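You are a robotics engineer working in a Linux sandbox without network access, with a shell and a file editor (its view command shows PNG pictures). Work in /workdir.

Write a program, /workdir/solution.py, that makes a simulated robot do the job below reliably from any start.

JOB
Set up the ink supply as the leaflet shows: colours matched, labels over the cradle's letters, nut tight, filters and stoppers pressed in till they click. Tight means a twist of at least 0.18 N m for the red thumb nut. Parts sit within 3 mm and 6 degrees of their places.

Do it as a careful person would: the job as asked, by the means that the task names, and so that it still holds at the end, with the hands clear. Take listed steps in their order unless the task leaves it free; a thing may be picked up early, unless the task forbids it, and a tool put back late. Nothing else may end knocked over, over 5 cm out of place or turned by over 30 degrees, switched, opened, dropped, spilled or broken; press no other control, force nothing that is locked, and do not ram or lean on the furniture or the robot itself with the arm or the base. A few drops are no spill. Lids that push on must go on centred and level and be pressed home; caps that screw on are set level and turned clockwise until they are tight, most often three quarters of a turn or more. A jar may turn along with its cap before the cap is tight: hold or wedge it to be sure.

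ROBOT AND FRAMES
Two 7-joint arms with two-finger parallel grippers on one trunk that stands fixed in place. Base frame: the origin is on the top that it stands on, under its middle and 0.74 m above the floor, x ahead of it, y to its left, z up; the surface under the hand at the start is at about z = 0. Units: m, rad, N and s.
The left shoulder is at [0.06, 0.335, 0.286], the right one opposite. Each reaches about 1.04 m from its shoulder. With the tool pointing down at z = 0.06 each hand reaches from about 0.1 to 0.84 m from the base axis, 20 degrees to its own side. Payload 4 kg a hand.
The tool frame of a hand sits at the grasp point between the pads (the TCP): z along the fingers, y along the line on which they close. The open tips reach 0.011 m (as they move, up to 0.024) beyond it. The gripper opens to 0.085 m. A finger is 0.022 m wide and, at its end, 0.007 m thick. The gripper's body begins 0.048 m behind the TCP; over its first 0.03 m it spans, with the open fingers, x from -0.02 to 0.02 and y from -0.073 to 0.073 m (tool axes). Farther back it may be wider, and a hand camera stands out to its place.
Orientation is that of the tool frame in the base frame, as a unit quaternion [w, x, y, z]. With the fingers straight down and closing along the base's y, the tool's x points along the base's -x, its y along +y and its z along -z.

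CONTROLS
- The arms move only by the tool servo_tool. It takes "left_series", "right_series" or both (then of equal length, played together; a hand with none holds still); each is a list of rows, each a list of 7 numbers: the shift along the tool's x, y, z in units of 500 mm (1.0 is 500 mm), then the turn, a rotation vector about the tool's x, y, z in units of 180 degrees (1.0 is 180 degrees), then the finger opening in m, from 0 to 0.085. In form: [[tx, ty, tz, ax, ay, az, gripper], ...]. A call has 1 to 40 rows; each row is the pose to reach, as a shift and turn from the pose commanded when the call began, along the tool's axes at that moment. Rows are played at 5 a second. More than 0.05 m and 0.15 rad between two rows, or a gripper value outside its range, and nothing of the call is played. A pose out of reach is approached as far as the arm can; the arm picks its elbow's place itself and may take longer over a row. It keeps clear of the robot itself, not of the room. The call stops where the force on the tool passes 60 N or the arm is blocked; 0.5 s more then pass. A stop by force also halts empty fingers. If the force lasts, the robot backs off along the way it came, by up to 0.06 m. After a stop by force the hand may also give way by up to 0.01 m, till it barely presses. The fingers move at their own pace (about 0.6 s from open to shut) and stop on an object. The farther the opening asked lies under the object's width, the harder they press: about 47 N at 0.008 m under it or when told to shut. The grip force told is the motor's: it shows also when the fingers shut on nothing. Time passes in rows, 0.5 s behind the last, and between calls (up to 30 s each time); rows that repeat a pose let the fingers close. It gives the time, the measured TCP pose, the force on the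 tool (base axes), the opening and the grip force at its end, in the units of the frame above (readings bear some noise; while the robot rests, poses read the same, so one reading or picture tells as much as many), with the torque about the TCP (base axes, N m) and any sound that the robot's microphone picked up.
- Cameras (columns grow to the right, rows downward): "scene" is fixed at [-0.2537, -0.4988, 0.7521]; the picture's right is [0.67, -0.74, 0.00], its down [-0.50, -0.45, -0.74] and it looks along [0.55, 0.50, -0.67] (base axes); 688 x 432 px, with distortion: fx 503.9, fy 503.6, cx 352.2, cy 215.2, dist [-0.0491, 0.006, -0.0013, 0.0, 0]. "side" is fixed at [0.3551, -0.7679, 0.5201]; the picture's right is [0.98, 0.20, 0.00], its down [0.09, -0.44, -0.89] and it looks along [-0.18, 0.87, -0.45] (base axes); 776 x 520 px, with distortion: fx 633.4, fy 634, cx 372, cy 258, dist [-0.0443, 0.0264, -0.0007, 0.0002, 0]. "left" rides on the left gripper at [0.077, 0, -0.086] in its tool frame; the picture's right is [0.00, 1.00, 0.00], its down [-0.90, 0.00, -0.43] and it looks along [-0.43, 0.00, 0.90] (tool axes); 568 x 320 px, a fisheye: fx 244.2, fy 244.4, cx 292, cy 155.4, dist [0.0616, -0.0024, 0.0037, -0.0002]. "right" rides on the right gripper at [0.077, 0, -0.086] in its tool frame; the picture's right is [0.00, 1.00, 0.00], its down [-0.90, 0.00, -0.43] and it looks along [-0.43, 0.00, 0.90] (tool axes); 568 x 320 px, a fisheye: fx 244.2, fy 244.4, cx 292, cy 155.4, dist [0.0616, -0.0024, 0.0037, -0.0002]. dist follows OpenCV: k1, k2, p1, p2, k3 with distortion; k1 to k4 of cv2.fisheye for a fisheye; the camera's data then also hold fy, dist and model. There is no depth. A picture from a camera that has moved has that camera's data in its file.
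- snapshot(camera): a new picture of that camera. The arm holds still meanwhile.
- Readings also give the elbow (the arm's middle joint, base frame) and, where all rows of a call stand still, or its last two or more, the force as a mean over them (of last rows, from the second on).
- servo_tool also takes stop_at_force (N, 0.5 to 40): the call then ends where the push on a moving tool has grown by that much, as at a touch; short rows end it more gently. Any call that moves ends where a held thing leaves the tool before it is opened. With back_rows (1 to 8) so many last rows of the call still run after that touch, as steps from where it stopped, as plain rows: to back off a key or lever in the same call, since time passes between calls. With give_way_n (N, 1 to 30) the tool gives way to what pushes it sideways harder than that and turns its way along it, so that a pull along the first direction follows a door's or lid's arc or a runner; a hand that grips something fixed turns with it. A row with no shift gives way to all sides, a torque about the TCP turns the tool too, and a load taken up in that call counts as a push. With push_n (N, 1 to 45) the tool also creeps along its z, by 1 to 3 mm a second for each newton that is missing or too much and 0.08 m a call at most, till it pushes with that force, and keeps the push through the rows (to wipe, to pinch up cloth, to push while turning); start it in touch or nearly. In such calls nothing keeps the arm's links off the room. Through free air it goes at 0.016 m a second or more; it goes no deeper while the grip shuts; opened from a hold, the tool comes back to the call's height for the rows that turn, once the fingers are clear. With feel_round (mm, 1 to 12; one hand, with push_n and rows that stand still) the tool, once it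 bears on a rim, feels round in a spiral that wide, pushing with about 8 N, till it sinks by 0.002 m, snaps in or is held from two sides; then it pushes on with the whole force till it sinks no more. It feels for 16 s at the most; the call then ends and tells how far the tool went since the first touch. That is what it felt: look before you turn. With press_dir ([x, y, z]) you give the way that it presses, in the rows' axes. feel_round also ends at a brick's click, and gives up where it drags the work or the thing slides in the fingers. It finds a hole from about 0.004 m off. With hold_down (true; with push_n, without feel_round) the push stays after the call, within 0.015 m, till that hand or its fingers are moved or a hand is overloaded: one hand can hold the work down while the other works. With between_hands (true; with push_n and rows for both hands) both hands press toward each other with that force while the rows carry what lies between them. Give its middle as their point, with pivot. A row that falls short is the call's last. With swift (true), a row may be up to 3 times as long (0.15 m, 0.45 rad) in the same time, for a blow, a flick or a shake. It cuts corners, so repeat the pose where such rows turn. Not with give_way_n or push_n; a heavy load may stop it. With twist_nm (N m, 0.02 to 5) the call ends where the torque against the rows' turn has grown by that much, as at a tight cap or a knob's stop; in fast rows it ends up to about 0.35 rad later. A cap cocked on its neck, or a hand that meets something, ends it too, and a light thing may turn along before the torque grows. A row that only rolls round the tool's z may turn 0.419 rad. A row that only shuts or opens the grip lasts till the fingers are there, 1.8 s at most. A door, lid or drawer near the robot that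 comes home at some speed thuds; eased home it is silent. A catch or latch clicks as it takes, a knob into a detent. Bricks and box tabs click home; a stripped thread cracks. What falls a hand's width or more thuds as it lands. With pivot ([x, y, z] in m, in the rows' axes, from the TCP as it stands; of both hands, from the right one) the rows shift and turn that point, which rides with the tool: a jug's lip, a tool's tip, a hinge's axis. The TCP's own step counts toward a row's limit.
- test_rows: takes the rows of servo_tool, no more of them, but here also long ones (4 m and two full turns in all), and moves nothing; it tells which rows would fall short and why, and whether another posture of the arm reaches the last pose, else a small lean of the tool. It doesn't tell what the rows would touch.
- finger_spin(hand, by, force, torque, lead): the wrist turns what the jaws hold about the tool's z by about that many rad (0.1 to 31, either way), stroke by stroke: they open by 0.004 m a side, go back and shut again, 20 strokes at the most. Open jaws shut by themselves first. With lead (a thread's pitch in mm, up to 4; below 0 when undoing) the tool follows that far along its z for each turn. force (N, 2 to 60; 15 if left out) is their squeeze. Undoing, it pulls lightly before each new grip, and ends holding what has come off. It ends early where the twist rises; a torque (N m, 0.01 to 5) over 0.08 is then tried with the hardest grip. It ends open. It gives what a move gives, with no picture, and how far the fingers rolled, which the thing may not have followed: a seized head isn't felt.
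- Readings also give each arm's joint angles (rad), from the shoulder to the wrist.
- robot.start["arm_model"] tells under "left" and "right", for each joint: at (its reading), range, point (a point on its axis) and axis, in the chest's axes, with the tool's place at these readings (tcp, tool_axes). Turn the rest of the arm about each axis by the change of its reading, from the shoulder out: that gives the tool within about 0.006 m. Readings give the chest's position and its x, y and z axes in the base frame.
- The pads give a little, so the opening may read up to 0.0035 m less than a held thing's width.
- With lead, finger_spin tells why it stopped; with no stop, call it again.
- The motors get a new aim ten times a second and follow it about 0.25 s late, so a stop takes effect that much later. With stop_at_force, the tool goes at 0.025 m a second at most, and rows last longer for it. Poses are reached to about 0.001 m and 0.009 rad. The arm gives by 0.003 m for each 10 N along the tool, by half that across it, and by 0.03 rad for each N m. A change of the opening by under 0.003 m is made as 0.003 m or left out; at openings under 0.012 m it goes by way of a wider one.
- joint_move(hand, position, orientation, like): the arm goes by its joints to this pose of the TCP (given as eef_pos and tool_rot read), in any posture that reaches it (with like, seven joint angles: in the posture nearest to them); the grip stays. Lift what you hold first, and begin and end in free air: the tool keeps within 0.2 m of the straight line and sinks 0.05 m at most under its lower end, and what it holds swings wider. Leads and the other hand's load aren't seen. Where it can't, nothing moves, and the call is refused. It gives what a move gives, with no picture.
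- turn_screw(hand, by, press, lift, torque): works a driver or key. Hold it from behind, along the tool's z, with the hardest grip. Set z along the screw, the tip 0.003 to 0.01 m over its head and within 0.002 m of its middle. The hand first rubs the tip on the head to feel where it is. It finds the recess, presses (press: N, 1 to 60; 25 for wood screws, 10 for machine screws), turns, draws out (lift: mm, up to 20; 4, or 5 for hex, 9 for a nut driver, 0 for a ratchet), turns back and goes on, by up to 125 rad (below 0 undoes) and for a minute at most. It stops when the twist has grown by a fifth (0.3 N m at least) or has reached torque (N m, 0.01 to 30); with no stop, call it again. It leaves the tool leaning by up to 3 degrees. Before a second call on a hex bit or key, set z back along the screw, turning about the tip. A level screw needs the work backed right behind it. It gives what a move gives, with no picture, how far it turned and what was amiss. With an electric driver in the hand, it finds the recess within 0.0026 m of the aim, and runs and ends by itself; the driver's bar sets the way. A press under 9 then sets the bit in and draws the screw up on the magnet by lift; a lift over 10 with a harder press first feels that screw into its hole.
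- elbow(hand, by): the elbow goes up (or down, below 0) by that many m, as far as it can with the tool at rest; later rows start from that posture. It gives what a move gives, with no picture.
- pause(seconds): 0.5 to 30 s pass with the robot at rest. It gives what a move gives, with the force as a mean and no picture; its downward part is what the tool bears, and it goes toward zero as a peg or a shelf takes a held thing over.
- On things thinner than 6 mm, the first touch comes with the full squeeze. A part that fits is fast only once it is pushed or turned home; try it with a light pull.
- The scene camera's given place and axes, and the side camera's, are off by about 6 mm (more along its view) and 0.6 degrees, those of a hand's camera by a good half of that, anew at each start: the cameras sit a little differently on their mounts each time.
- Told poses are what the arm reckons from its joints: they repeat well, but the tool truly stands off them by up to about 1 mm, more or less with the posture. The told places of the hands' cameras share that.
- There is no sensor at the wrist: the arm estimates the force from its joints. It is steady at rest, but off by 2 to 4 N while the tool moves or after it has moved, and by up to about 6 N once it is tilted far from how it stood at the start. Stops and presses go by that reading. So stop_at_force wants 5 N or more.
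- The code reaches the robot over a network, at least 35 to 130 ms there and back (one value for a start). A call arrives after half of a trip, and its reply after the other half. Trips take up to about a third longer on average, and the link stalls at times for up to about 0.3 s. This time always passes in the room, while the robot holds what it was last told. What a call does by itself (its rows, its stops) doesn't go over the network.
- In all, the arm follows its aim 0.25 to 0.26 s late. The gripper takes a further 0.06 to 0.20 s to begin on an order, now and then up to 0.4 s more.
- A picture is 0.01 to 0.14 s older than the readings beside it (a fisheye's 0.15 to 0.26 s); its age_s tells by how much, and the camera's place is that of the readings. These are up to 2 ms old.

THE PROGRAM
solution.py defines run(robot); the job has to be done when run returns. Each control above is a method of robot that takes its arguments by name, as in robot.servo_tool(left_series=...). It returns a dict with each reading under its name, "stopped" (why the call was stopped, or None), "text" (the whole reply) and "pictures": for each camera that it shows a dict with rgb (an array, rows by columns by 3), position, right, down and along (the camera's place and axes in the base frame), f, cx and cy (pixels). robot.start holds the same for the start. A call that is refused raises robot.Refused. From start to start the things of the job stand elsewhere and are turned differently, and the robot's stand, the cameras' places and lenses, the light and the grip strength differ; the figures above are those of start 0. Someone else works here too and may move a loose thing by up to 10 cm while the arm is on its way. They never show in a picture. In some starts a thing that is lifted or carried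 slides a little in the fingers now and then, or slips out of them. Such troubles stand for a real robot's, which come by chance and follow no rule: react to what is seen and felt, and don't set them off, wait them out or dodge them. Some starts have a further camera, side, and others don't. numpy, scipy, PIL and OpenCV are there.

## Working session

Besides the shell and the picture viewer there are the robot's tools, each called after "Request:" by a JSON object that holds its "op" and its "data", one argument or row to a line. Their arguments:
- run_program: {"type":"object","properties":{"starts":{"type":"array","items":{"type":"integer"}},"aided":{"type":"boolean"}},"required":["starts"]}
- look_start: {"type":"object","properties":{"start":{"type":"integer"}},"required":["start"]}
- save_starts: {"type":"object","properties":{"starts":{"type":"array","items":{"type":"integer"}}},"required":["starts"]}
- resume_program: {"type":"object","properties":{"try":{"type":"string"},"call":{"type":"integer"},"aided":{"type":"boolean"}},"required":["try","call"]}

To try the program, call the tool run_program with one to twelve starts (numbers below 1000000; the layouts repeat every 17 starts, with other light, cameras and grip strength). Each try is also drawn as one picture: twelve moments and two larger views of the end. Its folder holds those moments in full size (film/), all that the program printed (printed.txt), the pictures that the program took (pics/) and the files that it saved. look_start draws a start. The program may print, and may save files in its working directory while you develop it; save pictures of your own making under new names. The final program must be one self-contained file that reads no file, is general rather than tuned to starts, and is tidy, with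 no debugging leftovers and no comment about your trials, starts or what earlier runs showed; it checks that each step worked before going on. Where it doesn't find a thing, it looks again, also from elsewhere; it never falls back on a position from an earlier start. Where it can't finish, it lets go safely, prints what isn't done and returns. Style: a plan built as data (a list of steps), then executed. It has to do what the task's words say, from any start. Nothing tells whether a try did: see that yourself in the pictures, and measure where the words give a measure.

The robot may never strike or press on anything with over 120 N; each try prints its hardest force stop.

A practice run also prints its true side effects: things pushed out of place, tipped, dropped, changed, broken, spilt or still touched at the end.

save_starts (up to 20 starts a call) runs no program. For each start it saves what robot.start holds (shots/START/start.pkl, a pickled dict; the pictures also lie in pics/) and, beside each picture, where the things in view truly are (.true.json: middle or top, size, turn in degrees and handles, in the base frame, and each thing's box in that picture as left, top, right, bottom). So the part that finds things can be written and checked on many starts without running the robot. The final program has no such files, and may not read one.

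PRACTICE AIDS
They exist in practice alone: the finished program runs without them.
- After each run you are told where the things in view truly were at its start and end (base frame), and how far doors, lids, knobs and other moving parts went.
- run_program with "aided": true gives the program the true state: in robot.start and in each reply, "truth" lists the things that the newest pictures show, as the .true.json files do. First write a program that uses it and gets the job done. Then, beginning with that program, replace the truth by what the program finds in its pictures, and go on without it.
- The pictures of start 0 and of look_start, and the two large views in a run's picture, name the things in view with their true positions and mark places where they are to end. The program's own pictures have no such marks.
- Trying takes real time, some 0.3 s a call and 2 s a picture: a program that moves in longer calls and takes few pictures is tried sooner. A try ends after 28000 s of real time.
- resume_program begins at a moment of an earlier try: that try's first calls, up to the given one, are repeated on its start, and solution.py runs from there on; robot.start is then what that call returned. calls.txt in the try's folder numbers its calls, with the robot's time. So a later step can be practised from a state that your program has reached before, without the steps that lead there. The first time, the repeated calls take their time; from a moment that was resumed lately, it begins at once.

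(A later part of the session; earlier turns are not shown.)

```bash
cd /workdir && cat src/c_vision.py
```

```text
# ---------------------------------------------------------------- seeing

class Lens:
    """What is learnt about one hand camera: how it sits on its mount, and its colour cast."""

    def __init__(self):
        self.error = np.zeros(6)
        self.gains = None

    @property
    def correction(self):
        return Pose(turn(self.error[3:]), self.error[:3])


class View:
    """One picture of a hand camera."""

    def __init__(self, picture, lens, opening):
        self.lens, self.opening = lens, opening
        self.rgb = np.asarray(picture["rgb"], np.uint8)
        axes = np.array([picture["right"], picture["down"], picture["along"]]).T
        self.told = Pose(Rotation.from_matrix(axes).as_matrix(), picture["position"])
        self.tool = self.told @ CAMERA_MOUNT.inv()
        self.focal = np.array([picture["f"], picture["fy"]])
        self.centre = np.array([picture["cx"], picture["cy"]])
        self.bend = np.r_[np.asarray(picture["dist"])[3::-1], 1]
        pads, links = finger_solids(opening)
        self.fingers = (pads.grown(0.8 * MM) + (links + PALM).grown(2.5 * MM)).placed(self.tool)
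        self.smooth = cv2.GaussianBlur(self.rgb.astype(np.float32), (0, 0), 0.7)
        rough = np.linalg.norm(self.smooth[:, 1:] - self.smooth[:, :-1], axis=2)
        self.grain = float(np.median(rough[:, 100:-100]))
        lit = cv2.blur(self.smooth.max(2), (5, 5)) > 12
        rows, columns = np.indices(lit.shape)
        radius = np.hypot(columns - self.centre[0], rows - self.centre[1])
        self.inside = radius < np.percentile(radius[lit], 99.9) - 8

    @property
    def camera(self):
        return self.told @ self.lens.correction

    def project(self, points):
        c = self.camera.inv()(points)
        r = np.hypot(c[..., 0], c[..., 1]) + 1e-12
        theta = np.minimum(np.arctan2(r, c[..., 2]), 1.6)
        scale = theta * np.polyval(self.bend, theta ** 2) / r
        return c[..., :2] * scale[..., None] * self.focal + self.centre

    def slopes(self, points, normals):
        """Pixels that each point moves along its normal for a metre along each base axis."""
        uv = self.project(points)
        return np.stack([((self.project(points + 1e-5 * a) - uv) * normals).sum(-1) / 1e-5 for a in (X, Y, Z)], -1)

    def ray(self, uv):
        xy = (np.asarray(uv) - self.centre) / self.focal
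        theta = bent = np.linalg.norm(xy) + 1e-12
        for _ in range(8):
            theta = bent / np.polyval(self.bend, theta ** 2)
        return self.camera.R @ np.r_[xy / bent * np.sin(theta), np.cos(theta)]

    def on_level(self, uv, z):
        ray, eye = self.ray(uv), self.camera.p
        return eye + ray * (z - eye[2]) / min(ray[2], -1e-3)

    def pixel_size(self, point):
        return np.linalg.norm(point - self.camera.p) / self.focal[0]

    def sample(self, image, uv):
        uv = np.asarray(uv, np.float32).reshape(-1, np.shape(uv)[-2], 2)
        return cv2.remap(image.astype(np.float32, copy=False), uv[..., 0], uv[..., 1], cv2.INTER_LINEAR)

    def sees(self, points, screens=None):
        uv = self.project(points)
        size = np.array(self.inside.shape[::-1])
        pixel = np.clip(uv, 0, size - 1).astype(int)
        framed = ((uv > 4) & (uv < size - 5)).all(-1) & self.inside[pixel[:, 1], pixel[:, 0]]
        solids = self.fingers if screens is None else self.fingers + screens
        return framed & ~solids.hide(self.camera.p, points)

    def shadow(self, solids):
        """The pixels that the solids cover."""
        mask = np.zeros(self.inside.shape, np.uint8)
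        for points in solids.skins(0.04, faces=False):
            if (self.camera.inv()(points)[:, 2] > 0).any():
                cv2.fillConvexPoly(mask, cv2.convexHull(np.round(self.project(points)).astype(np.int32)), 1)
        return mask > 0

    @cached_property
    def clear(self):
        return self.inside & ~self.shadow(self.fingers)

    @cached_property
    def balanced(self):
        """Colours with the cast taken out, judged by the grey things that fill most of a wide view."""
        if self.lens.gains is None:
            pixels = self.smooth[self.clear]
            pixels = pixels[pixels.mean(1) > np.median(pixels.mean(1))]
            cast = np.median(pixels / pixels.mean(1, keepdims=True), axis=0)
            self.lens.gains = (1 / cast).astype(np.float32)
        return self.smooth * self.lens.gains

    @lru_cache(64)
    def likeness(self, colour, size=0.0):
        """For each pixel, from 0 to 1, how much it looks like a thing of this colour and at most this size."""
        hue, vivid, bright = cv2.split(cv2.cvtColor(self.balanced, cv2.COLOR_RGB2HSV))
        if colour in HUES:
            middle, spread, low, high = HUES[colour]
            like = (np.abs((hue - middle + 180) % 360 - 180) < spread) & (vivid > low) & (vivid <= high) & (bright > 28)
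            return like.astype(np.float32)
        kernel = np.ones((int(size * self.focal[0] / max(self.told.p[2] - 0.02, 0.08)) | 1,) * 2, np.uint8)
        lighter = cv2.morphologyEx(np.log(self.balanced[..., 2] + 8), cv2.MORPH_TOPHAT, kernel)
        white = np.clip((lighter - 0.15) / 0.3, 0, 1) * np.clip((0.32 - vivid) / 0.12, 0, 1)
        if colour == "white":
            return white
        darker = cv2.morphologyEx(np.log(bright + 8), cv2.MORPH_BLACKHAT, kernel)
        black = np.clip((darker - 0.2 - 0.7 * vivid) / 0.3, 0, 1) * np.clip((0.47 - vivid) / 0.12, 0, 1)
        return np.maximum(black, 0.3 * white)       # black shines

    def plan_view(self, image, z, xs, ys, veil=False):
        """The image laid flat on the level z, rows along x and columns along y; and where that is valid."""
        grid = np.stack(np.meshgrid(xs, ys, [z], indexing="ij"), -1)[:, :, 0]
        uv = self.project(grid)
        return self.sample(image, uv), self.sample(self.clear & ~np.asarray(veil), uv) > 0.99


# hue and its spread in degrees, least and most saturation
HUES = {"cyan": (197, 16, 0.42, 1), "magenta": (329, 17, 0.33, 1), "yellow": (52, 10, 0.55, 1),
        "red": (2, 12, 0.48, 1), "brown": (27, 16, 0.2, 0.62)}


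def find_edges(view, shape, pose, screens, reach):
    """For each visible edge point of the shape, the nearest colour step across it in the picture."""
    eye = pose.inv()(view.camera.p)
    points, tangents = shape.edges(eye)
    own = shape.core.hide(eye, points + unit(eye - points) * 0.3 * MM)
    keep = ~own & view.sees(pose(points), screens)
    points, tangents = pose(points[keep]), tangents[keep] @ pose.R.T
    if not len(points):
        return points, np.zeros((0, 2)), np.zeros(0), np.zeros(0)
    uv = view.project(points)
    along = unit(view.project(points + 1e-4 * tangents) - uv)
    normals = along[:, ::-1] * [-1, 1]
    steps = np.arange(-reach - 1, reach + 1.01, 0.5)
    line = uv[:, None] + steps[:, None] * normals[:, None]
    profile = sum(view.sample(view.smooth, line + k * along[:, None]) for k in (-0.9, 0, 0.9)) / 3
    rise, steps = np.linalg.norm(profile[:, 2:] - profile[:, :-2], axis=2), steps[1:-1]
    left, here, right = rise[:, :-2], rise[:, 1:-1], rise[:, 2:]
    merit = np.sqrt(here) * np.exp(-(steps[1:-1] / reach) ** 2) * ((here >= left) & (here >= right))
    best = np.arange(len(uv)), merit.argmax(1)
    bend = np.minimum(left[best] - 2 * here[best] + right[best], -1e-6)
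    offsets = steps[1:-1][best[1]] + np.clip(0.25 * (left[best] - right[best]) / bend, -0.5, 0.5)
    strength = np.clip((here[best] - 1.5 * view.grain - 0.5) / (8 + 2 * view.grain), 0, 1) * (merit[best] > 0)
    return points, normals, offsets, strength


@dataclass
class Fit:
    pose: Pose
    support: float      # share of the visible edges that the pictures bear out
    count: int          # how many edge points were visible


def freedom(shift, tilt, axes=np.eye(3)):
    """How firmly a fit is tied to its first guess: leeway in mm and degrees along the given axes."""
    leeway = np.r_[np.broadcast_to(shift, 3) * MM, np.broadcast_to(tilt, 3) * DEG]
    frame = np.kron(np.eye(2), axes)
    return frame @ np.diag(leeway ** -2.0) @ frame.T


def robust_step(rows, offsets, strength, scale, stiffness, drift):
    """Least squares with outliers played down, and a spring back to the first guess."""
    step = np.zeros(rows.shape[1])
    for width in (2 * scale, scale, scale, scale):
        weight = strength / (1 + ((offsets - rows @ step) / width) ** 2) ** 2 / 0.6 ** 2
        weighted = rows.T * weight
        step = np.linalg.solve(weighted @ rows + stiffness, weighted @ offsets - stiffness @ drift)
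    return step


def refine(shape, guess, views, stiffness, screens=None, reaches=(5, 3.5, 2.5, 2, 2), start=None):
    """Move the shape until its edges lie on the edges in the pictures, which may make it seem a little large or small."""
    pose, stiffness = start or guess, block_diag(stiffness, (0.06 * MM) ** -2)
    for reach in reaches:
        rows, offsets, strengths = [], [], []
        for view in views:
            points, normals, offset, strength = find_edges(view, shape, pose, screens, reach)
            slope = view.slopes(points, normals)
            rows.append(np.c_[slope, np.cross(points - pose.p, slope), (unit(points - pose.p) * slope).sum(1)])
            offsets.append(offset)
            strengths.append(strength)
        rows, offsets, strengths = map(np.concatenate, (rows, offsets, strengths))
        drift = np.r_[pose.p - guess.p, rotvec(pose.R @ guess.R.T), 0]
        step = robust_step(rows, offsets, strengths, 0.35 * reach, stiffness, drift)
        pose = pose.shifted(step[:3]).turned(step[3:6])
    borne_out = np.sqrt(strengths) * np.exp(-((offsets - rows @ step) / 0.8) ** 2)
    return Fit(pose, float(borne_out.sum() / (len(offsets) + 5)), len(offsets))


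def calibrate(lens, views, things):
    """Find how the camera sits on its mount from views of things that stand still on the table.

    `things` lists (shape, pose, screens); the improved poses are returned.  The unknowns are the
    mount's error, each thing's shift and turn, and the arm's own small error in each view."""
    stiffness = block_diag(freedom(3, 0.4), *[freedom((30, 30, 0.3), (0.03, 0.03, 5))] * len(things),
                           *[freedom(0.5, 0.07)] * len(views))
    state = np.r_[lens.error, np.zeros(len(stiffness) - 6)].reshape(-1, 6)
    for reach in (8, 6, 4, 3, 8, 6, 4, 3, 5, 3, 2, 2):
        rows, offsets, strengths = [], [], []
        for (k, (shape, pose, screens)), (v, view) in itertools.product(enumerate(things, 1), enumerate(views, 1)):
            lens.error = state[0] + state[-v]
            pose = pose.shifted(state[k, :3]).turned(state[k, 3:])
            points, normals, offset, strength = find_edges(view, shape, pose, screens, reach)
            slope = view.slopes(points, normals)
            row = np.zeros((len(points), *state.shape))
            row[:, 0] = row[:, -v] = -np.c_[slope @ view.told.R, np.cross(points - view.camera.p, slope) @ view.told.R]
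            row[:, k] = np.c_[slope, np.cross(points - pose.p, slope)]
            rows.append(row.reshape(len(points), state.size))
            offsets.append(offset)
            strengths.append(strength)
        step = robust_step(*map(np.concatenate, (rows, offsets, strengths)), 0.35 * reach, stiffness, state.ravel())
        state = state + step.reshape(-1, 6)
    lens.error = state[0]
    return [pose.shifted(s[:3]).turned(s[3:]) for (_, pose, _), s in zip(things, state[1:])]


def in_front(view, screens, point):
    """The pixels that are hidden by what stands nearer to the camera than the point."""
    eye = view.camera.p
    return view.shadow(screens.near(eye, np.linalg.norm(point - eye)).grown(1.5 * MM)) | ~view.clear


def silhouettes(shape, attitudes, point, slack, floors, evidence):
    """Poses near the point and on one of the floors, best first, whose silhouettes cover the most evidence.

    `evidence` pairs each view with an image that is above zero on the thing and below zero beside it."""
    skins = [skin[ConvexHull(skin).vertices] for skin in shape.solids.skins(1, faces=False)]
    points, cuts = np.concatenate(skins), np.cumsum([len(skin) for skin in skins])[:-1]
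    radius = np.linalg.norm(points, axis=1).max()
    step, turned = min(radius / 10, 0.003), points @ attitudes.transpose(0, 2, 1)
    across = np.arange(-slack, slack, step)
    shifts = np.stack(np.meshgrid(across, across, floors), -1).reshape(-1, 3)
    origins = np.c_[np.tile(point[:2], (len(turned), 1)), -turned[..., 2].min(1)]
    scores = np.zeros((len(turned), len(shifts)), np.float32)
    for view, image in evidence:
        size, centre = view.pixel_size(point), view.project(point)
        zoom = min(1.0, 22 * size / radius)
        half, leeway = int(1.3 * radius / size * zoom) + 1, int((1.5 * slack + 0.5 * radius) / size * zoom) + 1
        window = np.c_[zoom * np.eye(2), half + leeway - zoom * centre]
        patch = cv2.warpAffine(cv2.GaussianBlur(image, (0, 0), 0.4 / zoom), window, (2 * (half + leeway) + 1,) * 2)
        moved = view.project(shifts + point - shifts.mean(0)) - centre
        for score, corners, origin in zip(scores, turned, origins + shifts.mean(0)):
            middle, stencil = view.project(origin), np.zeros((2 * half + 1,) * 2, np.uint8)
            outline = np.round(16 * ((view.project(corners + origin) - middle) * zoom + half)).astype(np.int32)
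            for piece in np.split(outline, cuts):
                cv2.fillConvexPoly(stencil, cv2.convexHull(piece), 1, shift=4)
            match = cv2.matchTemplate(patch, stencil.astype(np.float32), cv2.TM_CCORR) * (size / zoom) ** 2
            score += view.sample(match, ((moved + middle - centre) * zoom + leeway).reshape(len(across), -1, 2)).ravel()
    return [Pose(attitudes[k], origins[k] + shifts[scores[k].argmax()]) for k in np.argsort(-scores.max(1))]


def coverage(shape, pose, evidence):
    """How well the silhouette parts the thing's colour from its surroundings: 1 at best, 0 by chance."""
    inner, outer = [], []
    for view, image in evidence:
        covered, ringed = (view.shadow(shape.solids.grown(by).placed(pose)) for by in (-0.3 * MM, 3.5 * MM))
        inner.append(image[covered & (image != 0)])
        outer.append(image[ringed & ~covered & (image != 0)])
    inner, outer = np.concatenate(inner), np.concatenate(outer)
    return float(inner.mean() - outer.mean()) if len(inner) > 10 and len(outer) > 10 else 0.0


def find_board(views):
    """The kit board: a brown oblong of known size with no brown round it."""
    cell = 0.005
    xs, ys = np.arange(-0.1, 0.9, cell), np.arange(-1.1, 1.1, cell)
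    flat = [view.plan_view(view.likeness("brown"), BOARD_TOP, xs, ys) for view in views]
    seen = sum(valid.astype(np.float32) for _, valid in flat)
    brown = (sum(image * valid for image, valid in flat) / np.maximum(seen, 1) - 0.35) * (seen > 0)
    inner, outer = (cv2.boxFilter(brown.astype(np.float32), -1, (int(0.62 / cell) + k, int(0.28 / cell) + k),
                                  normalize=False) for k in (0, 16))
    merit = 3 * inner - 2 * outer
    i, j = np.unravel_index(merit.argmax(), merit.shape)
    fit = refine(BOARD, upright((xs[i], ys[j], 0)), views, freedom((20, 20, 0.1), (0.02, 0.02, 3)),
                 reaches=(8, 6, 4, 3, 2, 2))
    return fit if inner[i, j] > 0.15 * 0.62 * 0.28 / cell ** 2 and fit.support > 0.2 else None


def cradle_guesses(views, board):
    """Poses at which the empty cradle's top, light with four dark slots, matches the views."""
    cell = 0.002
    xs, ys = board.p[0] + np.arange(-0.32, 0.32, cell), board.p[1] + np.arange(-0.45, 0.45, cell)
    flat = [view.plan_view(np.log(view.balanced.min(2) + 10), BOARD_TOP + CRADLE_TOP * MM, xs, ys) for view in views]
    grid = np.stack(np.meshgrid(*[np.arange(-54, 55) * cell / MM] * 2, indexing="ij"), -1)
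    found = []
    for yaw in np.arange(0, 180, 4) * DEG:
        x, y = np.abs(np.moveaxis(grid @ turn(Z * yaw)[:2, :2], -1, 0))
        slots = (y < 24.7) & (np.minimum(np.abs(x - SLOT_X["yellow"]), np.abs(x - SLOT_X["black"])) < 15.7)
        top = (x < 98.5) & (y < 31.15) & ~slots
        rim = (x < 104) & (y < 36) & ~top & ~slots
        pattern = (top / top.sum() - 0.7 * slots / slots.sum() - 0.3 * rim / rim.sum()).astype(np.float32)
        merit = np.max([cv2.filter2D(image, -1, pattern)
                        - 5 * cv2.filter2D((~valid).astype(np.float32), -1, np.abs(pattern))
                        for image, valid in flat], 0)
        i, j = np.unravel_index(merit.argmax(), merit.shape)
        found.append((merit[i, j], upright((xs[i], ys[j], BOARD_TOP), yaw)))
    return [pose for _, pose in sorted(found, key=lambda item: -item[0])[:5]]


def letter_votes(cradle, views):
    """How much of the cradle's cyan, magenta and yellow squares shows where this pose has them."""
    votes = 0.0
    for view, colour in itertools.product(views, ("cyan", "magenta", "yellow")):
        square = [(SLOT_X[colour] + x, -31.3, z) for x in (-11, -6, 0, 6, 11) for z in (19, 24, 30, 36, 40)]
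        points = cradle(np.array(square) * MM)
        facing = -unit(view.camera.p - points[12]) @ cradle.R[:, 1] > 0.15
        votes += facing * (view.sample(view.likeness(colour), view.project(points))[0] * view.sees(points)).mean()
    return votes


def label_votes(tank, views, screens):
    """Above zero where the pictures show the label on the side where this pose has it, or none on the other."""
    votes = 0.0
    for view, side in itertools.product(views, (-1, 1)):
        label, plain = (tank(np.array([(x, 24.1 * side, z) for x in (-9.5, 9.5) for z in zs]) * MM)
                        for zs in ((0, 8, 16, 24, 32), (-9, -12, -15)))
        facing = side * unit(view.camera.p - label[2]) @ tank.R[:, 1]
        seen = [view.sample(view.balanced, view.project(p))[0].min(1)[view.sees(p, screens)] for p in (label, plain)]
        if facing > 0.1 and min(map(len, seen)) >= 3:
            paler = np.log((np.median(seen[0]) + 8) / (np.median(seen[1]) + 8))
            votes -= side * min(3 * facing, 1) * np.clip((paler - 0.4) / 0.3, -1, 1)
    return votes


BOARD, CRADLE = board_shape(), cradle_shape()
```

```bash
cd /workdir && cat src/d_arm.py src/e_bench.py
```

```text
# ---------------------------------------------------------------- the arms

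OPEN = 0.085
DOWN = np.diag([-1.0, 1.0, -1.0])


def zyz(R):
    """Both ways of making up each turn from turns about z, y and z."""
    first, last = np.arctan2(R[:, 1, 2], R[:, 0, 2]), np.arctan2(R[:, 2, 1], -R[:, 2, 0])
    middle = np.arccos(np.clip(R[:, 2, 2], -1, 1))
    return np.c_[first, middle, last], np.c_[first + np.pi, -middle, last + np.pi]


def between(a, b, share):
    return Pose(a.R @ turn(share * rotvec(a.R.T @ b.R)), a.p + share * (b.p - a.p))


class Chain:
    """The joints of one arm."""

    def __init__(self, start, hand):
        model = start["arm_model"][hand]
        chest = Pose(np.array(start["chest axes"]).T, start["chest position"])
        self.at, self.limits = np.array(model["at"]), np.array(model["range"]).T
        self.points, self.axes = chest(model["point"]), unit(np.array(model["axis"]) @ chest.R.T)
        self.tool = chest @ Pose(Rotation.from_matrix(np.array(model["tool_axes"]).T).as_matrix(), model["tcp"])
        points, axes, self.raised = self.place(np.zeros(7))
        self.signs = np.sign([axis @ (Z, Y)[j % 2] for j, axis in enumerate(axes)])
        self.shoulder = np.r_[points[0, :2], points[1, 2]]
        self.lengths = np.diff(np.r_[points[1::2, 2], self.raised.p[2]])

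    def place(self, q):
        """The joints' places and axes and the tool's pose at these joint angles."""
        frame, points, axes = Pose(), [], []
        for point, axis, R in zip(self.points, self.axes, turn(self.axes * (q - self.at)[:, None])):
            points.append(frame(point))
            axes.append(frame.R @ axis)
            frame = frame @ Pose(R, point - R @ point)
        return np.array(points), np.array(axes), frame @ self.tool

    def postures(self, pose):
        """Joint angles, near enough for planning, that reach the pose with the elbow up; and their strain."""
        upper, fore, hand = self.lengths
        span = pose.p - hand * pose.R[:, 2] - self.shoulder
        reach, ahead = np.linalg.norm(span), unit(span)
        if not upper - fore + 0.05 < reach < upper + fore - 0.03:
            return np.zeros((0, 7)), np.zeros(0)
        swivel = np.linspace(-0.9, 0.9, 19)
        lift = np.arccos((upper ** 2 + reach ** 2 - fore ** 2) / (2 * upper * reach))
        bend = np.arccos((reach ** 2 - upper ** 2 - fore ** 2) / (2 * upper * fore))
        side = unit(np.cross(Z, ahead))
        R = turn(swivel[:, None] * ahead) @ np.c_[np.cross(side, ahead), side, ahead] @ turn(-lift * Y)
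        wrists = zyz((R @ turn(bend * Y)).transpose(0, 2, 1) @ pose.R @ self.raised.R.T)
        q = np.concatenate([np.c_[a, 0 * swivel + bend, b] for a in zyz(R) for b in wrists])
        q = (q * self.signs + np.pi) % (2 * np.pi) - np.pi
        slack = np.minimum(q - self.limits[0], self.limits[1] - q)
        slack[:, 5] = np.minimum(slack[:, 5], np.abs(q[:, 5]))
        strain = 1.5 * np.tile(swivel, 4) ** 2 + 12 * (np.maximum(0.5 - slack, 0) ** 2).sum(1) + 0.1 * q[:, 2] ** 2
        strain += 4 * max(1.2 - bend, 0) ** 2
        keep = (slack > (0.15, 0.15, 0.15, 0.045, 0.15, 0.15, 0.15)).all(1)
        return q[keep], strain[keep]

    def follow(self, q, a, b):
        """The joint angles with which a straight move from a to b would end, or None if it cannot be made."""
        distance, turning = a.gap(b)
        for share in np.linspace(0, 1, 2 + int(max(distance / 0.05, turning / 0.15)))[1:]:
            options, strain = self.postures(between(a, b, share))
            jumps = np.linalg.norm(options - q, axis=1)
            if not len(options) or jumps.min() > 0.6:
                return None
            q = options[np.argmin(jumps + 0.1 * strain)]
        return q

    def stages(self, a, b):
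        """The stops that cut a sweep from joint angles a to b into legs on which the tool goes nearly straight."""
        tools = np.array([self.place(q)[2].p for q in np.linspace(a, b, 9)])
        way, offsets = unit(tools[-1] - tools[0]), tools - tools[0]
        straying = np.linalg.norm(offsets - np.outer(offsets @ way, way), axis=1).max()
        if straying < 0.16 and min(tools[0, 2], tools[-1, 2]) - tools[:, 2].min() < 0.035:
            return []
        middle = (a + b) / 2
        return self.stages(a, middle) + [(self.place(middle)[2], middle)] + self.stages(middle, b)

    def limbs(self, q):
        """Solids round the whole arm at these joint angles."""
        points, _, tool = self.place(q)
        corners = np.array([self.shoulder * [1, 1, 0], self.shoulder, points[3], points[5], tool.p]) / MM
        return sum((beam(a, b, 120, 120, True).grown([0, 0, 0.03]) for a, b in zip(corners, corners[1:])), Solids())


class Link:
    """The line to the robot, with its newest readings."""

    def __init__(self, robot):
        self.robot, self.readings = robot, robot.start

    def call(self, control, **arguments):
        try:
            self.readings = getattr(self.robot, control)(**arguments)
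        except self.robot.Refused as refusal:
            raise Trouble(f"{control} was refused: {refusal}") from None
        return self.readings


class Arm:
    """One arm with its hand and camera."""

    def __init__(self, link, hand):
        self.link, self.hand = link, hand
        self.chain, self.lens = Chain(link.readings, hand), Lens()
        self.opening = OPEN
        self.load = None        # the part in the fingers
        self.hold = None        # its pose in the tool frame
        self.grasp = None       # the grip in which it was taken

    def read(self, name):
        return np.array(self.link.readings[f"{self.hand}_{name}"])

    @property
    def pose(self):
        return Pose(Rotation.from_quat(np.roll(self.read("tool_rot"), -1)).as_matrix(), self.read("eef_pos"))

    @property
    def joints(self):
        return self.read("joint angles")

    @property
    def width(self):
        return float(self.read("gripper_width"))

    @property
    def holds(self):
        """Whether the fingers stand as they would round their load."""
        return self.load is not None and -0.0055 - self.grasp.give < self.width - self.grasp.width < 0.003

    def body(self, opening):
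        """The hand at this opening, unless it has a load."""
        return hand_body(self.width if self.load else opening, self.load, self.hold)

    @property
    def load_pose(self):
        return self.pose @ self.hold

    def glide(self, target, opening=None, stride=0.04, rest=0, **options):
        """A straight move; `rest` adds rows that stand still at the end."""
        self.opening = self.opening if opening is None else float(np.clip(opening, 0, OPEN))
        move = self.pose.inv() @ target
        shift, turning = move.p, rotvec(move.R)
        count = int(np.clip(max(np.linalg.norm(shift) / stride, np.linalg.norm(turning) / 0.14), 0, 39 - rest)) + 1
        shares = np.minimum(np.arange(1, count + rest + 1) / count, 1)
        rows = [[*(share * shift / 0.5).tolist(), *(share * turning / np.pi).tolist(), self.opening] for share in shares]
        return self.link.call("servo_tool", **{f"{self.hand}_series": rows}, **options)

    def shift(self, by, **options):
        return self.glide(self.pose.shifted(by), **options)

    def grip(self, opening, rest=1):
        return self.glide(self.pose, opening, rest=rest)

    def sweep(self, target, posture):
        """A move by the joints, through free air."""
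        quaternion = np.roll(Rotation.from_matrix(target.R).as_quat(), 1)
        return self.link.call("joint_move", hand=self.hand, position=target.p.tolist(),
                              orientation=quaternion.tolist(), like=posture.tolist())

    def spin(self, by, torque):
        """Turn a nut of 1 mm pitch, stroke by stroke; the fingers end open."""
        reply = self.link.call("finger_spin", hand=self.hand, by=by, torque=torque, lead=float(np.sign(by)))
        self.opening = min(self.width, OPEN)
        return reply

    def look(self):
        picture = self.link.robot.snapshot(camera=self.hand)["pictures"][self.hand]
        return View(picture, self.lens, min(self.width, OPEN))

# ---------------------------------------------------------------- what stands where

def attitudes(count, *tips):
    """Each of the turns (about x and y, in degrees) by which a part may be tipped, at so many headings."""
    tipped = Rotation.from_euler("xy", tips, degrees=True).as_matrix()
    return np.array([spin.R @ R for R in tipped for spin in spins(count)])


@dataclass(eq=False)
class Kind:
    """One sort of part.  Lengths are in metres along its own z, from its origin."""
    shape: Shape
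    attitudes: np.ndarray   # how it may be found lying
    twin: Pose              # the turn that leaves it looking nearly the same
    size: float             # a width that no straight-sided patch of it exceeds
    slack: float            # how far from its middle it may be spotted
    foot: float             # its lower end
    depth: float            # how far it goes in, from the first touch to its seat
    proud: float            # how far short of its seat it may stop once it has found the way in
    radius: float = 0.0     # of the piece that the fingers take, if it is round
    half: float = 0.0       # half the length of that piece

    @property
    def round(self):
        return self.radius > 0

    def height(self, R):
        """How high its origin is over what it stands or lies flat on; a standing plug has its spigot in a hole."""
        if self.round:
            return self.half if abs(R[2, 2]) > 0.8 else self.radius
        return -(shape_body(self.shape).points @ R[2]).min()


HALF_TURN, OVERTURN = Pose(turn(np.pi * Z)), Pose(turn(np.pi * X))
PLUG_ATTITUDES = np.r_[attitudes(1, (0, 0), (0, 180)), attitudes(18, (0, 65), (0, 90), (0, 115))]
TANK = Kind(tank_shape(), attitudes(24, (0, 0), (0, 58), (0, 90), (55, 0), (90, 0)), HALF_TURN, 0.1, 0.03,
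            -42 * MM, (CRADLE_TOP - SLOT_FLOOR) * MM, 4 * MM)
BAR = Kind(bar_shape(), attitudes(60, (0, 0), (90, 0), (0, 15), (0, 32)), None, 0.03, 0.085, -5 * MM, 20 * MM, 4 * MM)
NUT = Kind(nut_shape(), np.r_[attitudes(1, (0, 0)), attitudes(12, (0, 25), (0, 60), (0, 90))], None, 0.04, 0.012,
           -8 * MM, 10 * MM, 8.2 * MM, 13.7 * MM, 8 * MM)
FILTER = Kind(filter_shape(), PLUG_ATTITUDES, OVERTURN, 0.026, 0.01, -12 * MM, 7 * MM, 4.5 * MM, 8 * MM, 5 * MM)
STOPPER = Kind(stopper_shape(), PLUG_ATTITUDES, None, 0.026, 0.01, -13 * MM, 7 * MM, 4.5 * MM, 7.1 * MM, 6 * MM)
PLUGS = (FILTER, STOPPER)


def lies(pose):
    return abs(pose.R[2, 2]) < 0.8


@dataclass(eq=False)
class Part:
    name: str
    kind: Kind
    colour: str
    seat: Pose              # where it belongs, in the frame of its base
    base: "Part" = None     # the tank that it goes into; None stands for the cradle
    pose: Pose = None       # where it was last seen; None while it is lost or carried
    fitted: bool = False

    @property
    def middle(self):
        points = shape_body(self.kind.shape).points
        return self.pose((points.max(0) + points.min(0)) / 2)


def kit():
    """The parts in the order of the leaflet."""
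    def at(x, y, z):
        return upright(np.array([x, y, z]) * MM)

    top = SLOT_FLOOR + TANK_HEIGHT
    tanks = [Part(f"{colour} tank", TANK, colour, at(SLOT_X[colour], 0, top - 42))
             for colour in ("black", "cyan", "yellow", "magenta")]
    clamp = [Part("clamp bar", BAR, "white", at(0, 0, top + 6)), Part("thumb nut", NUT, "red", at(0, 0, top + 19))]
    filters = [Part(f"filter of the {tank.name}", FILTER, "white", at(0, PORT_Y, 59), tank) for tank in tanks]
    stoppers = [Part(f"{tank.colour} stopper", STOPPER, tank.colour, at(0, -PORT_Y, 60), tank) for tank in tanks]
    return tanks + clamp + filters + stoppers


class Body:
    """Solids together with points on them, so that gaps can be measured from either side."""

    def __init__(self, solids, points):
        self.solids, self.points = solids, points

    def __add__(self, other):
        return Body(self.solids + other.solids, np.r_[self.points, other.points])

    def placed(self, pose):
        return Body(self.solids.placed(pose), pose(self.points))

    def gap(self, other):
        """The least distance from a smaller body, as far as it is under a few centimetres."""
        low, high = other.points.min(0) - 0.04, other.points.max(0) + 0.04
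        points = self.points[((self.points > low) & (self.points < high)).all(1)]
        near = self.solids.near((low + high) / 2, np.linalg.norm(high - low) / 2)
        return min(near.distance(other.points).min(), other.solids.distance(points).min(initial=1))


def body(solids, step=0.008, faces=False):
    return Body(solids, solids.skin(step, faces))


@lru_cache(None)
def shape_body(shape):
    return body(shape.solids, 0.012)


@lru_cache(None)
def finger_body(opening_mm):
    pads, links = finger_solids(opening_mm * MM)
    return body(pads, 0.006) + body((links + PALM).grown(2 * MM), 0.02)


WRIST_BODY = body(WRIST.grown(8 * MM), 0.035, faces=True)
TRUNK = (cylinder(0, 0, 70, (0, 80)) + box((-130, 90), (-40, 40), (70, 125)) + beam((0, 0, 115), (-100, 0, 550), 60, 60, True)
         + cylinder(60, 330, 58, (0, 450)) + cylinder(60, -330, 58, (0, 450)))
TABLE = box((-1000, 1500), (-1500, 1500), (-500, 0))
# What shares the table with the board, from the board's middle: two trays, the leaflet's stand, the walls.
NEIGHBOURS = (box((-155, 110), (384, 410), (0, 72)) + box((-155, 110), (410, 710), (0, 125))
              + box((-175, 95), (-790, -468), (0, 110))
              + box((145, 400), (-340, 340), (0, 10)) + beam((245, 0, -70), (460, 0, 225), 236, 680)
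              + box((390, 600), (-1500, 1500), (0, 1500)) + box((-1000, 600), (-1200, -980), (0, 1500)))


class Bench:
    """The kit on the table, as far as it has been seen."""

    def __init__(self):
        self.board = None
        self.cradle = None
        self.parts = kit()

    def things(self, but=None):
        """The shape and pose of everything of the kit that has been found."""
        found = [(BOARD, self.board), (CRADLE, self.cradle)]
        found += [(part.kind.shape, part.pose) for part in self.parts if part is not but]
        return [(shape, pose) for shape, pose in found if pose is not None]

    def room(self, visit=None):
        """What stands round the board.  Its bounds are generous, so they give way where a part is to be fetched."""
        if self.board is None:
            return TRUNK
        neighbours = NEIGHBOURS.placed(upright(self.board.p))
        if visit is not None:
            neighbours = neighbours.grown(-np.clip(0.03 - neighbours.distance([visit])[0], 0, 0.04))
        return TRUNK + neighbours[neighbours.half.min(1) > 0]

    def screens(self, but=None, cradle=True):
        """What may hide an edge from a camera."""
        solids = [shape.solids.placed(pose) for shape, pose in self.things(but)[1:] if cradle or shape is not CRADLE]
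        return sum(solids, TRUNK)

    def obstacles(self, but=None, visit=None):
        fixed = Body(TABLE + self.room(visit), TRUNK.skin(0.03, faces=False))
        return sum((shape_body(shape).placed(pose) for shape, pose in self.things(but)), fixed)

    def base_of(self, part):
        return self.cradle if part.base is None else part.base.pose

    def place_of(self, part):
        """Where the part belongs now."""
        return self.base_of(part) @ part.seat

    def sits(self, part, proud):
        """Whether the part is seen in its seat, the right way round and at most so far short of home."""
        off = self.place_of(part).inv() @ part.pose
        axes = np.diag(off.R) if part.kind in (TANK, STOPPER) else np.abs(np.diag(off.R))
        straight = axes[2] > np.cos(0.22) if part.kind.round else axes.min() > np.cos(0.25 if part.kind is BAR else 0.1)
        return straight and np.linalg.norm(off.p[:2]) < 3.5 * MM and -4 * MM < off.p[2] < proud

    def move_cradle(self, pose):
        """Note the cradle's new place; what is fitted to it goes along."""
        for part in self.parts:
            if part.fitted:
                part.pose = pose @ self.cradle.inv() @ part.pose
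        self.cradle = pose

    def levels(self, point):
        """The heights of the table, and of the board, rack or rests, at or next to a point."""
        solids = BOARD.solids.placed(self.board).near((*point[:2], BOARD_TOP), 0.04)
        well_on_board = (np.abs(self.board.inv()(point)) < BOARD.solids.half[0] - 0.025)[:2].all()
        return np.r_[[] if well_on_board else 0, solids.c[:, 2] + solids.half[:, 2]]
```

```bash
cd /workdir && cat src/f_pilot.py
```

```text
# ---------------------------------------------------------------- moving about

CRUISE = 0.165      # the hand and its load cross the table no lower than this
# Directions in which the camera of an upright hand sees past the fingers.
SIGHTS = unit([(0.1, -0.5, -1), (0.1, 0.5, -1), (0, 0, -1), (0.62, 0, -1), (0.45, -0.45, -1), (0.45, 0.45, -1)])


def hand_body(opening, load=None, hold=None):
    hand = finger_body(int(round(opening / MM))) + WRIST_BODY
    return hand if load is None else hand + shape_body(load.kind.shape).placed(hold)


def raised(pose, hand, extra=0.0):
    """The pose lifted straight up to where the hand may cross the table."""
    return pose.shifted(Z * (max(CRUISE - pose(hand.points)[:, 2].min(), 0) + extra))


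def eye_pose(target, distance, heading, pitch, aside):
    """The tool pose whose camera looks at the target, pitched from straight down toward the heading.

    The target shows `aside` rad from the picture's middle, away from the fingers."""
    sight = turn(Z * heading) @ turn(-pitch * Y)
    lean = np.arcsin(-CAMERA_MOUNT.R[0, 2]) - aside
    R = sight @ turn(lean * Y) @ DOWN
    return Pose(R, target + distance * sight[:, 2] - R @ CAMERA_MOUNT.p)


class Pilot:
    """Takes the hands from place to place, one at a time, clear of everything known."""

    def __init__(self, robot, bench):
        link = Link(robot)
        self.arms, self.bench = [Arm(link, hand) for hand in HANDS], bench
        self.crew = list(self.arms)     # the arms that can reach the work
        self.active = None
        self.snags = []                 # (arm, pose) of aims that were not reached

    @property
    def carrier(self):
        """The arm that holds a part, if any."""
        return next((arm for arm in self.arms if arm.load), None)

    def other(self, arm):
        return self.arms[arm is self.arms[0]]

    def park_pose(self, arm):
        side = np.sign(arm.chain.shoulder[1])
        return Pose(turn(-Z * side * 2.6) @ DOWN, (0.2, side * 0.72, 0.3))

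    def ease(self, arm, pose, hand, before):
        """How awkward it is to come down on this pose from the joint angles `before`, and the angles there."""
        q, strain = arm.chain.postures(pose)
        snags = sum(other is arm and np.less(pose.gap(snag), (0.03, 0.15)).all() for other, snag in self.snags)
        costs = strain + 0.15 * np.abs(q - before).max(1, initial=0) + 2 * snags
        for k in np.argsort(costs)[:3]:
            if arm.chain.follow(q[k], pose, raised(pose, hand)) is not None:
                return costs[k], q[k]
        return np.inf, before

    def engage(self, arm):
        """Put the other arm aside before this one works."""
        if self.active is not arm:
            self.park(self.other(arm))
            self.active = arm

    def park(self, arm):
        if arm.pose.gap(self.park_pose(arm))[0] > 0.02:
            self._travel(arm, self.park_pose(arm))

    def travel(self, arm, target, opening=None, onward=None):
        """Bring the tool to a pose in free air, in a posture from which it can go on to `onward`."""
        self.engage(arm)
        with self.noting_snag(arm, onward or target):
            self._travel(arm, target, opening, onward)

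    @contextmanager
    def noting_snag(self, arm, pose):
        """Make the pose less welcome from now on if the work there goes wrong, other than by a dropped load."""
        try:
            yield
        except Trouble:
            self.snags += [(arm, pose)] * (arm.holds or not arm.load)
            raise

    def _travel(self, arm, target, opening=None, onward=None):
        opening = arm.opening if opening is None else opening
        hand = hand_body(max(arm.width, opening), arm.load, arm.hold)
        other = self.other(arm)
        obstacles = self.bench.obstacles(arm.load, min(target.p, arm.pose.p, key=lambda p: p[2])) + body(other.chain.limbs(other.joints), 0.1)
        if not self._straight(arm, target, onward or target, hand, obstacles):
            start, route = self._route(arm, target, onward or target, hand, obstacles)
            if start.gap(arm.pose)[0] > 0.004:
                self._expect(arm, arm.glide(start), start)
            for end, last in route:
                for pose, posture in arm.chain.stages(arm.joints, last) + [(end, last)]:
                    self._sweep(arm, pose, posture)
        self._expect(arm, arm.glide(target, opening, rest=3), target)

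    def _sweep(self, arm, pose, posture):
        """A move by the joints, made in halves if it is refused as a whole."""
        try:
            reply = arm.sweep(pose, posture)
        except Trouble:
            if np.abs(posture - arm.joints).max() < 0.3:
                raise
            middle = (posture + arm.joints) / 2
            self._sweep(arm, arm.chain.place(middle)[2], middle)
            return self._sweep(arm, pose, posture)
        self._expect(arm, reply, pose)

    @staticmethod
    def _expect(arm, reply, pose):
        distance, turning = arm.pose.gap(pose)
        if reply["stopped"] or distance > 0.008 or turning > 0.06:
            raise Trouble(f"the {arm.hand} hand fell short of its aim ({reply['stopped'] or 'out of reach'})")

    @staticmethod
    def _straight(arm, target, onward, hand, obstacles):
        """Whether a short straight move will do."""
        start = arm.pose
        distance, turning = start.gap(target)
        if distance > 0.35 or turning > 1.1:
            return False
        q = arm.chain.follow(arm.joints, start, target)
        if q is None or arm.chain.follow(q, target, onward) is None:
            return False
        shares = np.linspace(0, 1, 3 + int(distance / 0.015 + turning / 0.1))
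        gaps = [obstacles.gap(hand.placed(between(start, target, share))) for share in shares]
        return min(gaps) >= min(0.015, gaps[0] - 0.001, gaps[-1] - 0.001)

    def _route(self, arm, target, onward, hand, obstacles):
        """Where to rise to, and the moves by the joints that lead from there to above the target."""
        def lifts(pose, q, origin):
            """The places over the pose that can be reached straight from the origin."""
            heights = [raised(pose, hand, extra) for extra in (0, 0.06, 0.14)]
            heights += [between(pose, heights[0], 0.6), pose]
            found = [(high, q if high.gap(origin)[0] < 0.004 else arm.chain.follow(q, origin, high)) for high in heights]
            return [(rank, high, top) for rank, (high, top) in enumerate(found) if top is not None]

        postures, strain = arm.chain.postures(onward)
        costs = strain + 0.15 * np.abs(postures - arm.joints).max(1, initial=0)
        ways = [(costs[k] + 0.2 * (rank + other_rank), start, first, end, last)
                for rank, start, first in lifts(arm.pose, arm.joints, arm.pose)
                for k in np.argsort(costs)[:9:2] for other_rank, end, last in lifts(target, postures[k], onward)]
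        ways.sort(key=lambda way: way[0])
        for detour in (False, True):
            for _, start, first, end, last in ways[:12 if detour else 40]:
                for stops in self._waypoints(arm, first, last) if detour else [[]]:
                    route = stops + [(end, last)]
                    legs = zip([first] + [q for _, q in route], [q for _, q in route])
                    if all(self._sweep_is_clear(arm.chain, a, b, hand, obstacles) for a, b in legs):
                        return start, route
        raise Trouble(f"no clear way for the {arm.hand} arm")

    @staticmethod
    def _waypoints(arm, first, last):
        """Single stops high over the table, those on the shortest detours first."""
        side, stops = np.sign(arm.chain.shoulder[1]), []
        for y, spin in itertools.product((-0.1, 0.15, 0.4), spins(6)):
            pose = Pose(spin.R @ DOWN, (0.33, side * y, 0.36))
            q, strain = arm.chain.postures(pose)
            stops += [(np.abs(q[k] - first).max() + np.abs(q[k] - last).max(), pose, q[k]) for k in np.argsort(strain)[:1]]
        return [[stop[1:]] for stop in sorted(stops, key=lambda stop: stop[0])[:6]]

    @staticmethod
    def _sweep_is_clear(chain, a, b, hand, obstacles):
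        def room(joints, _, tool):
            forearm = obstacles.solids.distance(np.linspace(joints[3], joints[5], 5)).min() - 0.06
            return min(obstacles.gap(hand.placed(tool)), forearm)

        placed = [chain.place(q) for q in np.linspace(a, b, 3 + int(np.abs(b - a).max() / 0.08))]
        needed = np.clip(min(room(*placed[0]), room(*placed[-1])) - 0.003, 0.004, 0.025)
        return all(room(*place) >= needed for place in placed)

    def watch(self, target, distances, but=None, wish=lambda sights: 0):
        """Two pictures of a point from directions well apart, taken with the hand upright where that is easiest.

        `wish` gives a further cost for the directions of sight."""
        hand, obstacles, screens = hand_body(OPEN), self.bench.obstacles(), self.bench.screens(but)
        options = []
        for arm, distance, spin in itertools.product(self.crew, distances, spins(12)):
            R, sights = spin.R @ DOWN, spin(SIGHTS)
            poses = [Pose(R, target - distance * sight - R @ CAMERA_MOUNT.p) for sight in sights]
            costs = [self.ease(arm, pose, hand, arm.joints)[0] + 3 * screens.hide(pose(CAMERA_MOUNT.p), [target])[0]
                     for pose in poses]
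            for picks in map(list, itertools.combinations(range(len(poses)), 2)):
                narrow = max(1 - angle(*sights[picks]), 0)
                cost = max(costs[k] for k in picks) + 2.5 * narrow + wish(sights[picks]) + 15 * distance
                options.append((cost + 0.8 * (arm is not self.active), arm, [poses[k] for k in picks]))
        is_free = lru_cache(None)(lambda pose: obstacles.gap(hand.placed(pose)) > 0.02)
        for cost, arm, poses in sorted(options, key=lambda option: option[0]):
            if cost < np.inf and all(map(is_free, poses)):
                poses.sort(key=lambda pose: pose.gap(arm.pose)[0])
                return [self.look_from(arm, pose, poses[-1]) for pose in poses]
        views = [view for heading in (0, 90, 180, 270)
                 for view in self.gaze(target, distances[1], [(heading + aside, 25) for aside in (0, 30, -30)])]
        if len(views) < 2:
            raise Trouble("no place from which to look")
        return views

    def gaze(self, target, distance, ways, arms=None, aside=0.18, screens=None):
        """A list with one picture centred on the target, by the easiest (heading, pitch); empty if none can be had."""
        arms = [self.carrier] if self.carrier else arms or self.crew
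        obstacles, screens, options = self.bench.obstacles(), screens or Solids(), []
        for arm, (rank, (heading, pitch)) in itertools.product(arms, enumerate(ways)):
            hand, pose = arm.body(OPEN), eye_pose(target, distance, heading * DEG, pitch * DEG, aside)
            if obstacles.gap(hand.placed(pose)) > 0.012 and not screens.hide(pose(CAMERA_MOUNT.p), [target])[0]:
                cost = self.ease(arm, pose, hand, arm.joints)[0] + 0.5 * rank + 0.8 * (arm is not self.active)
                options += [(cost, arm, pose)] * int(cost < np.inf)
        for _, arm, pose in sorted(options, key=lambda option: option[0])[:3]:
            with suppress(Trouble):
                return [self.look_from(arm, pose)]
        return []

    def look_from(self, arm, pose, onward=None):
        self.travel(arm, pose, None if arm.load else OPEN, onward)
        view = arm.look()
        if arm.load:
            view.fingers += arm.load.kind.shape.solids.grown(3 * MM).placed(arm.load_pose)
        return view
```

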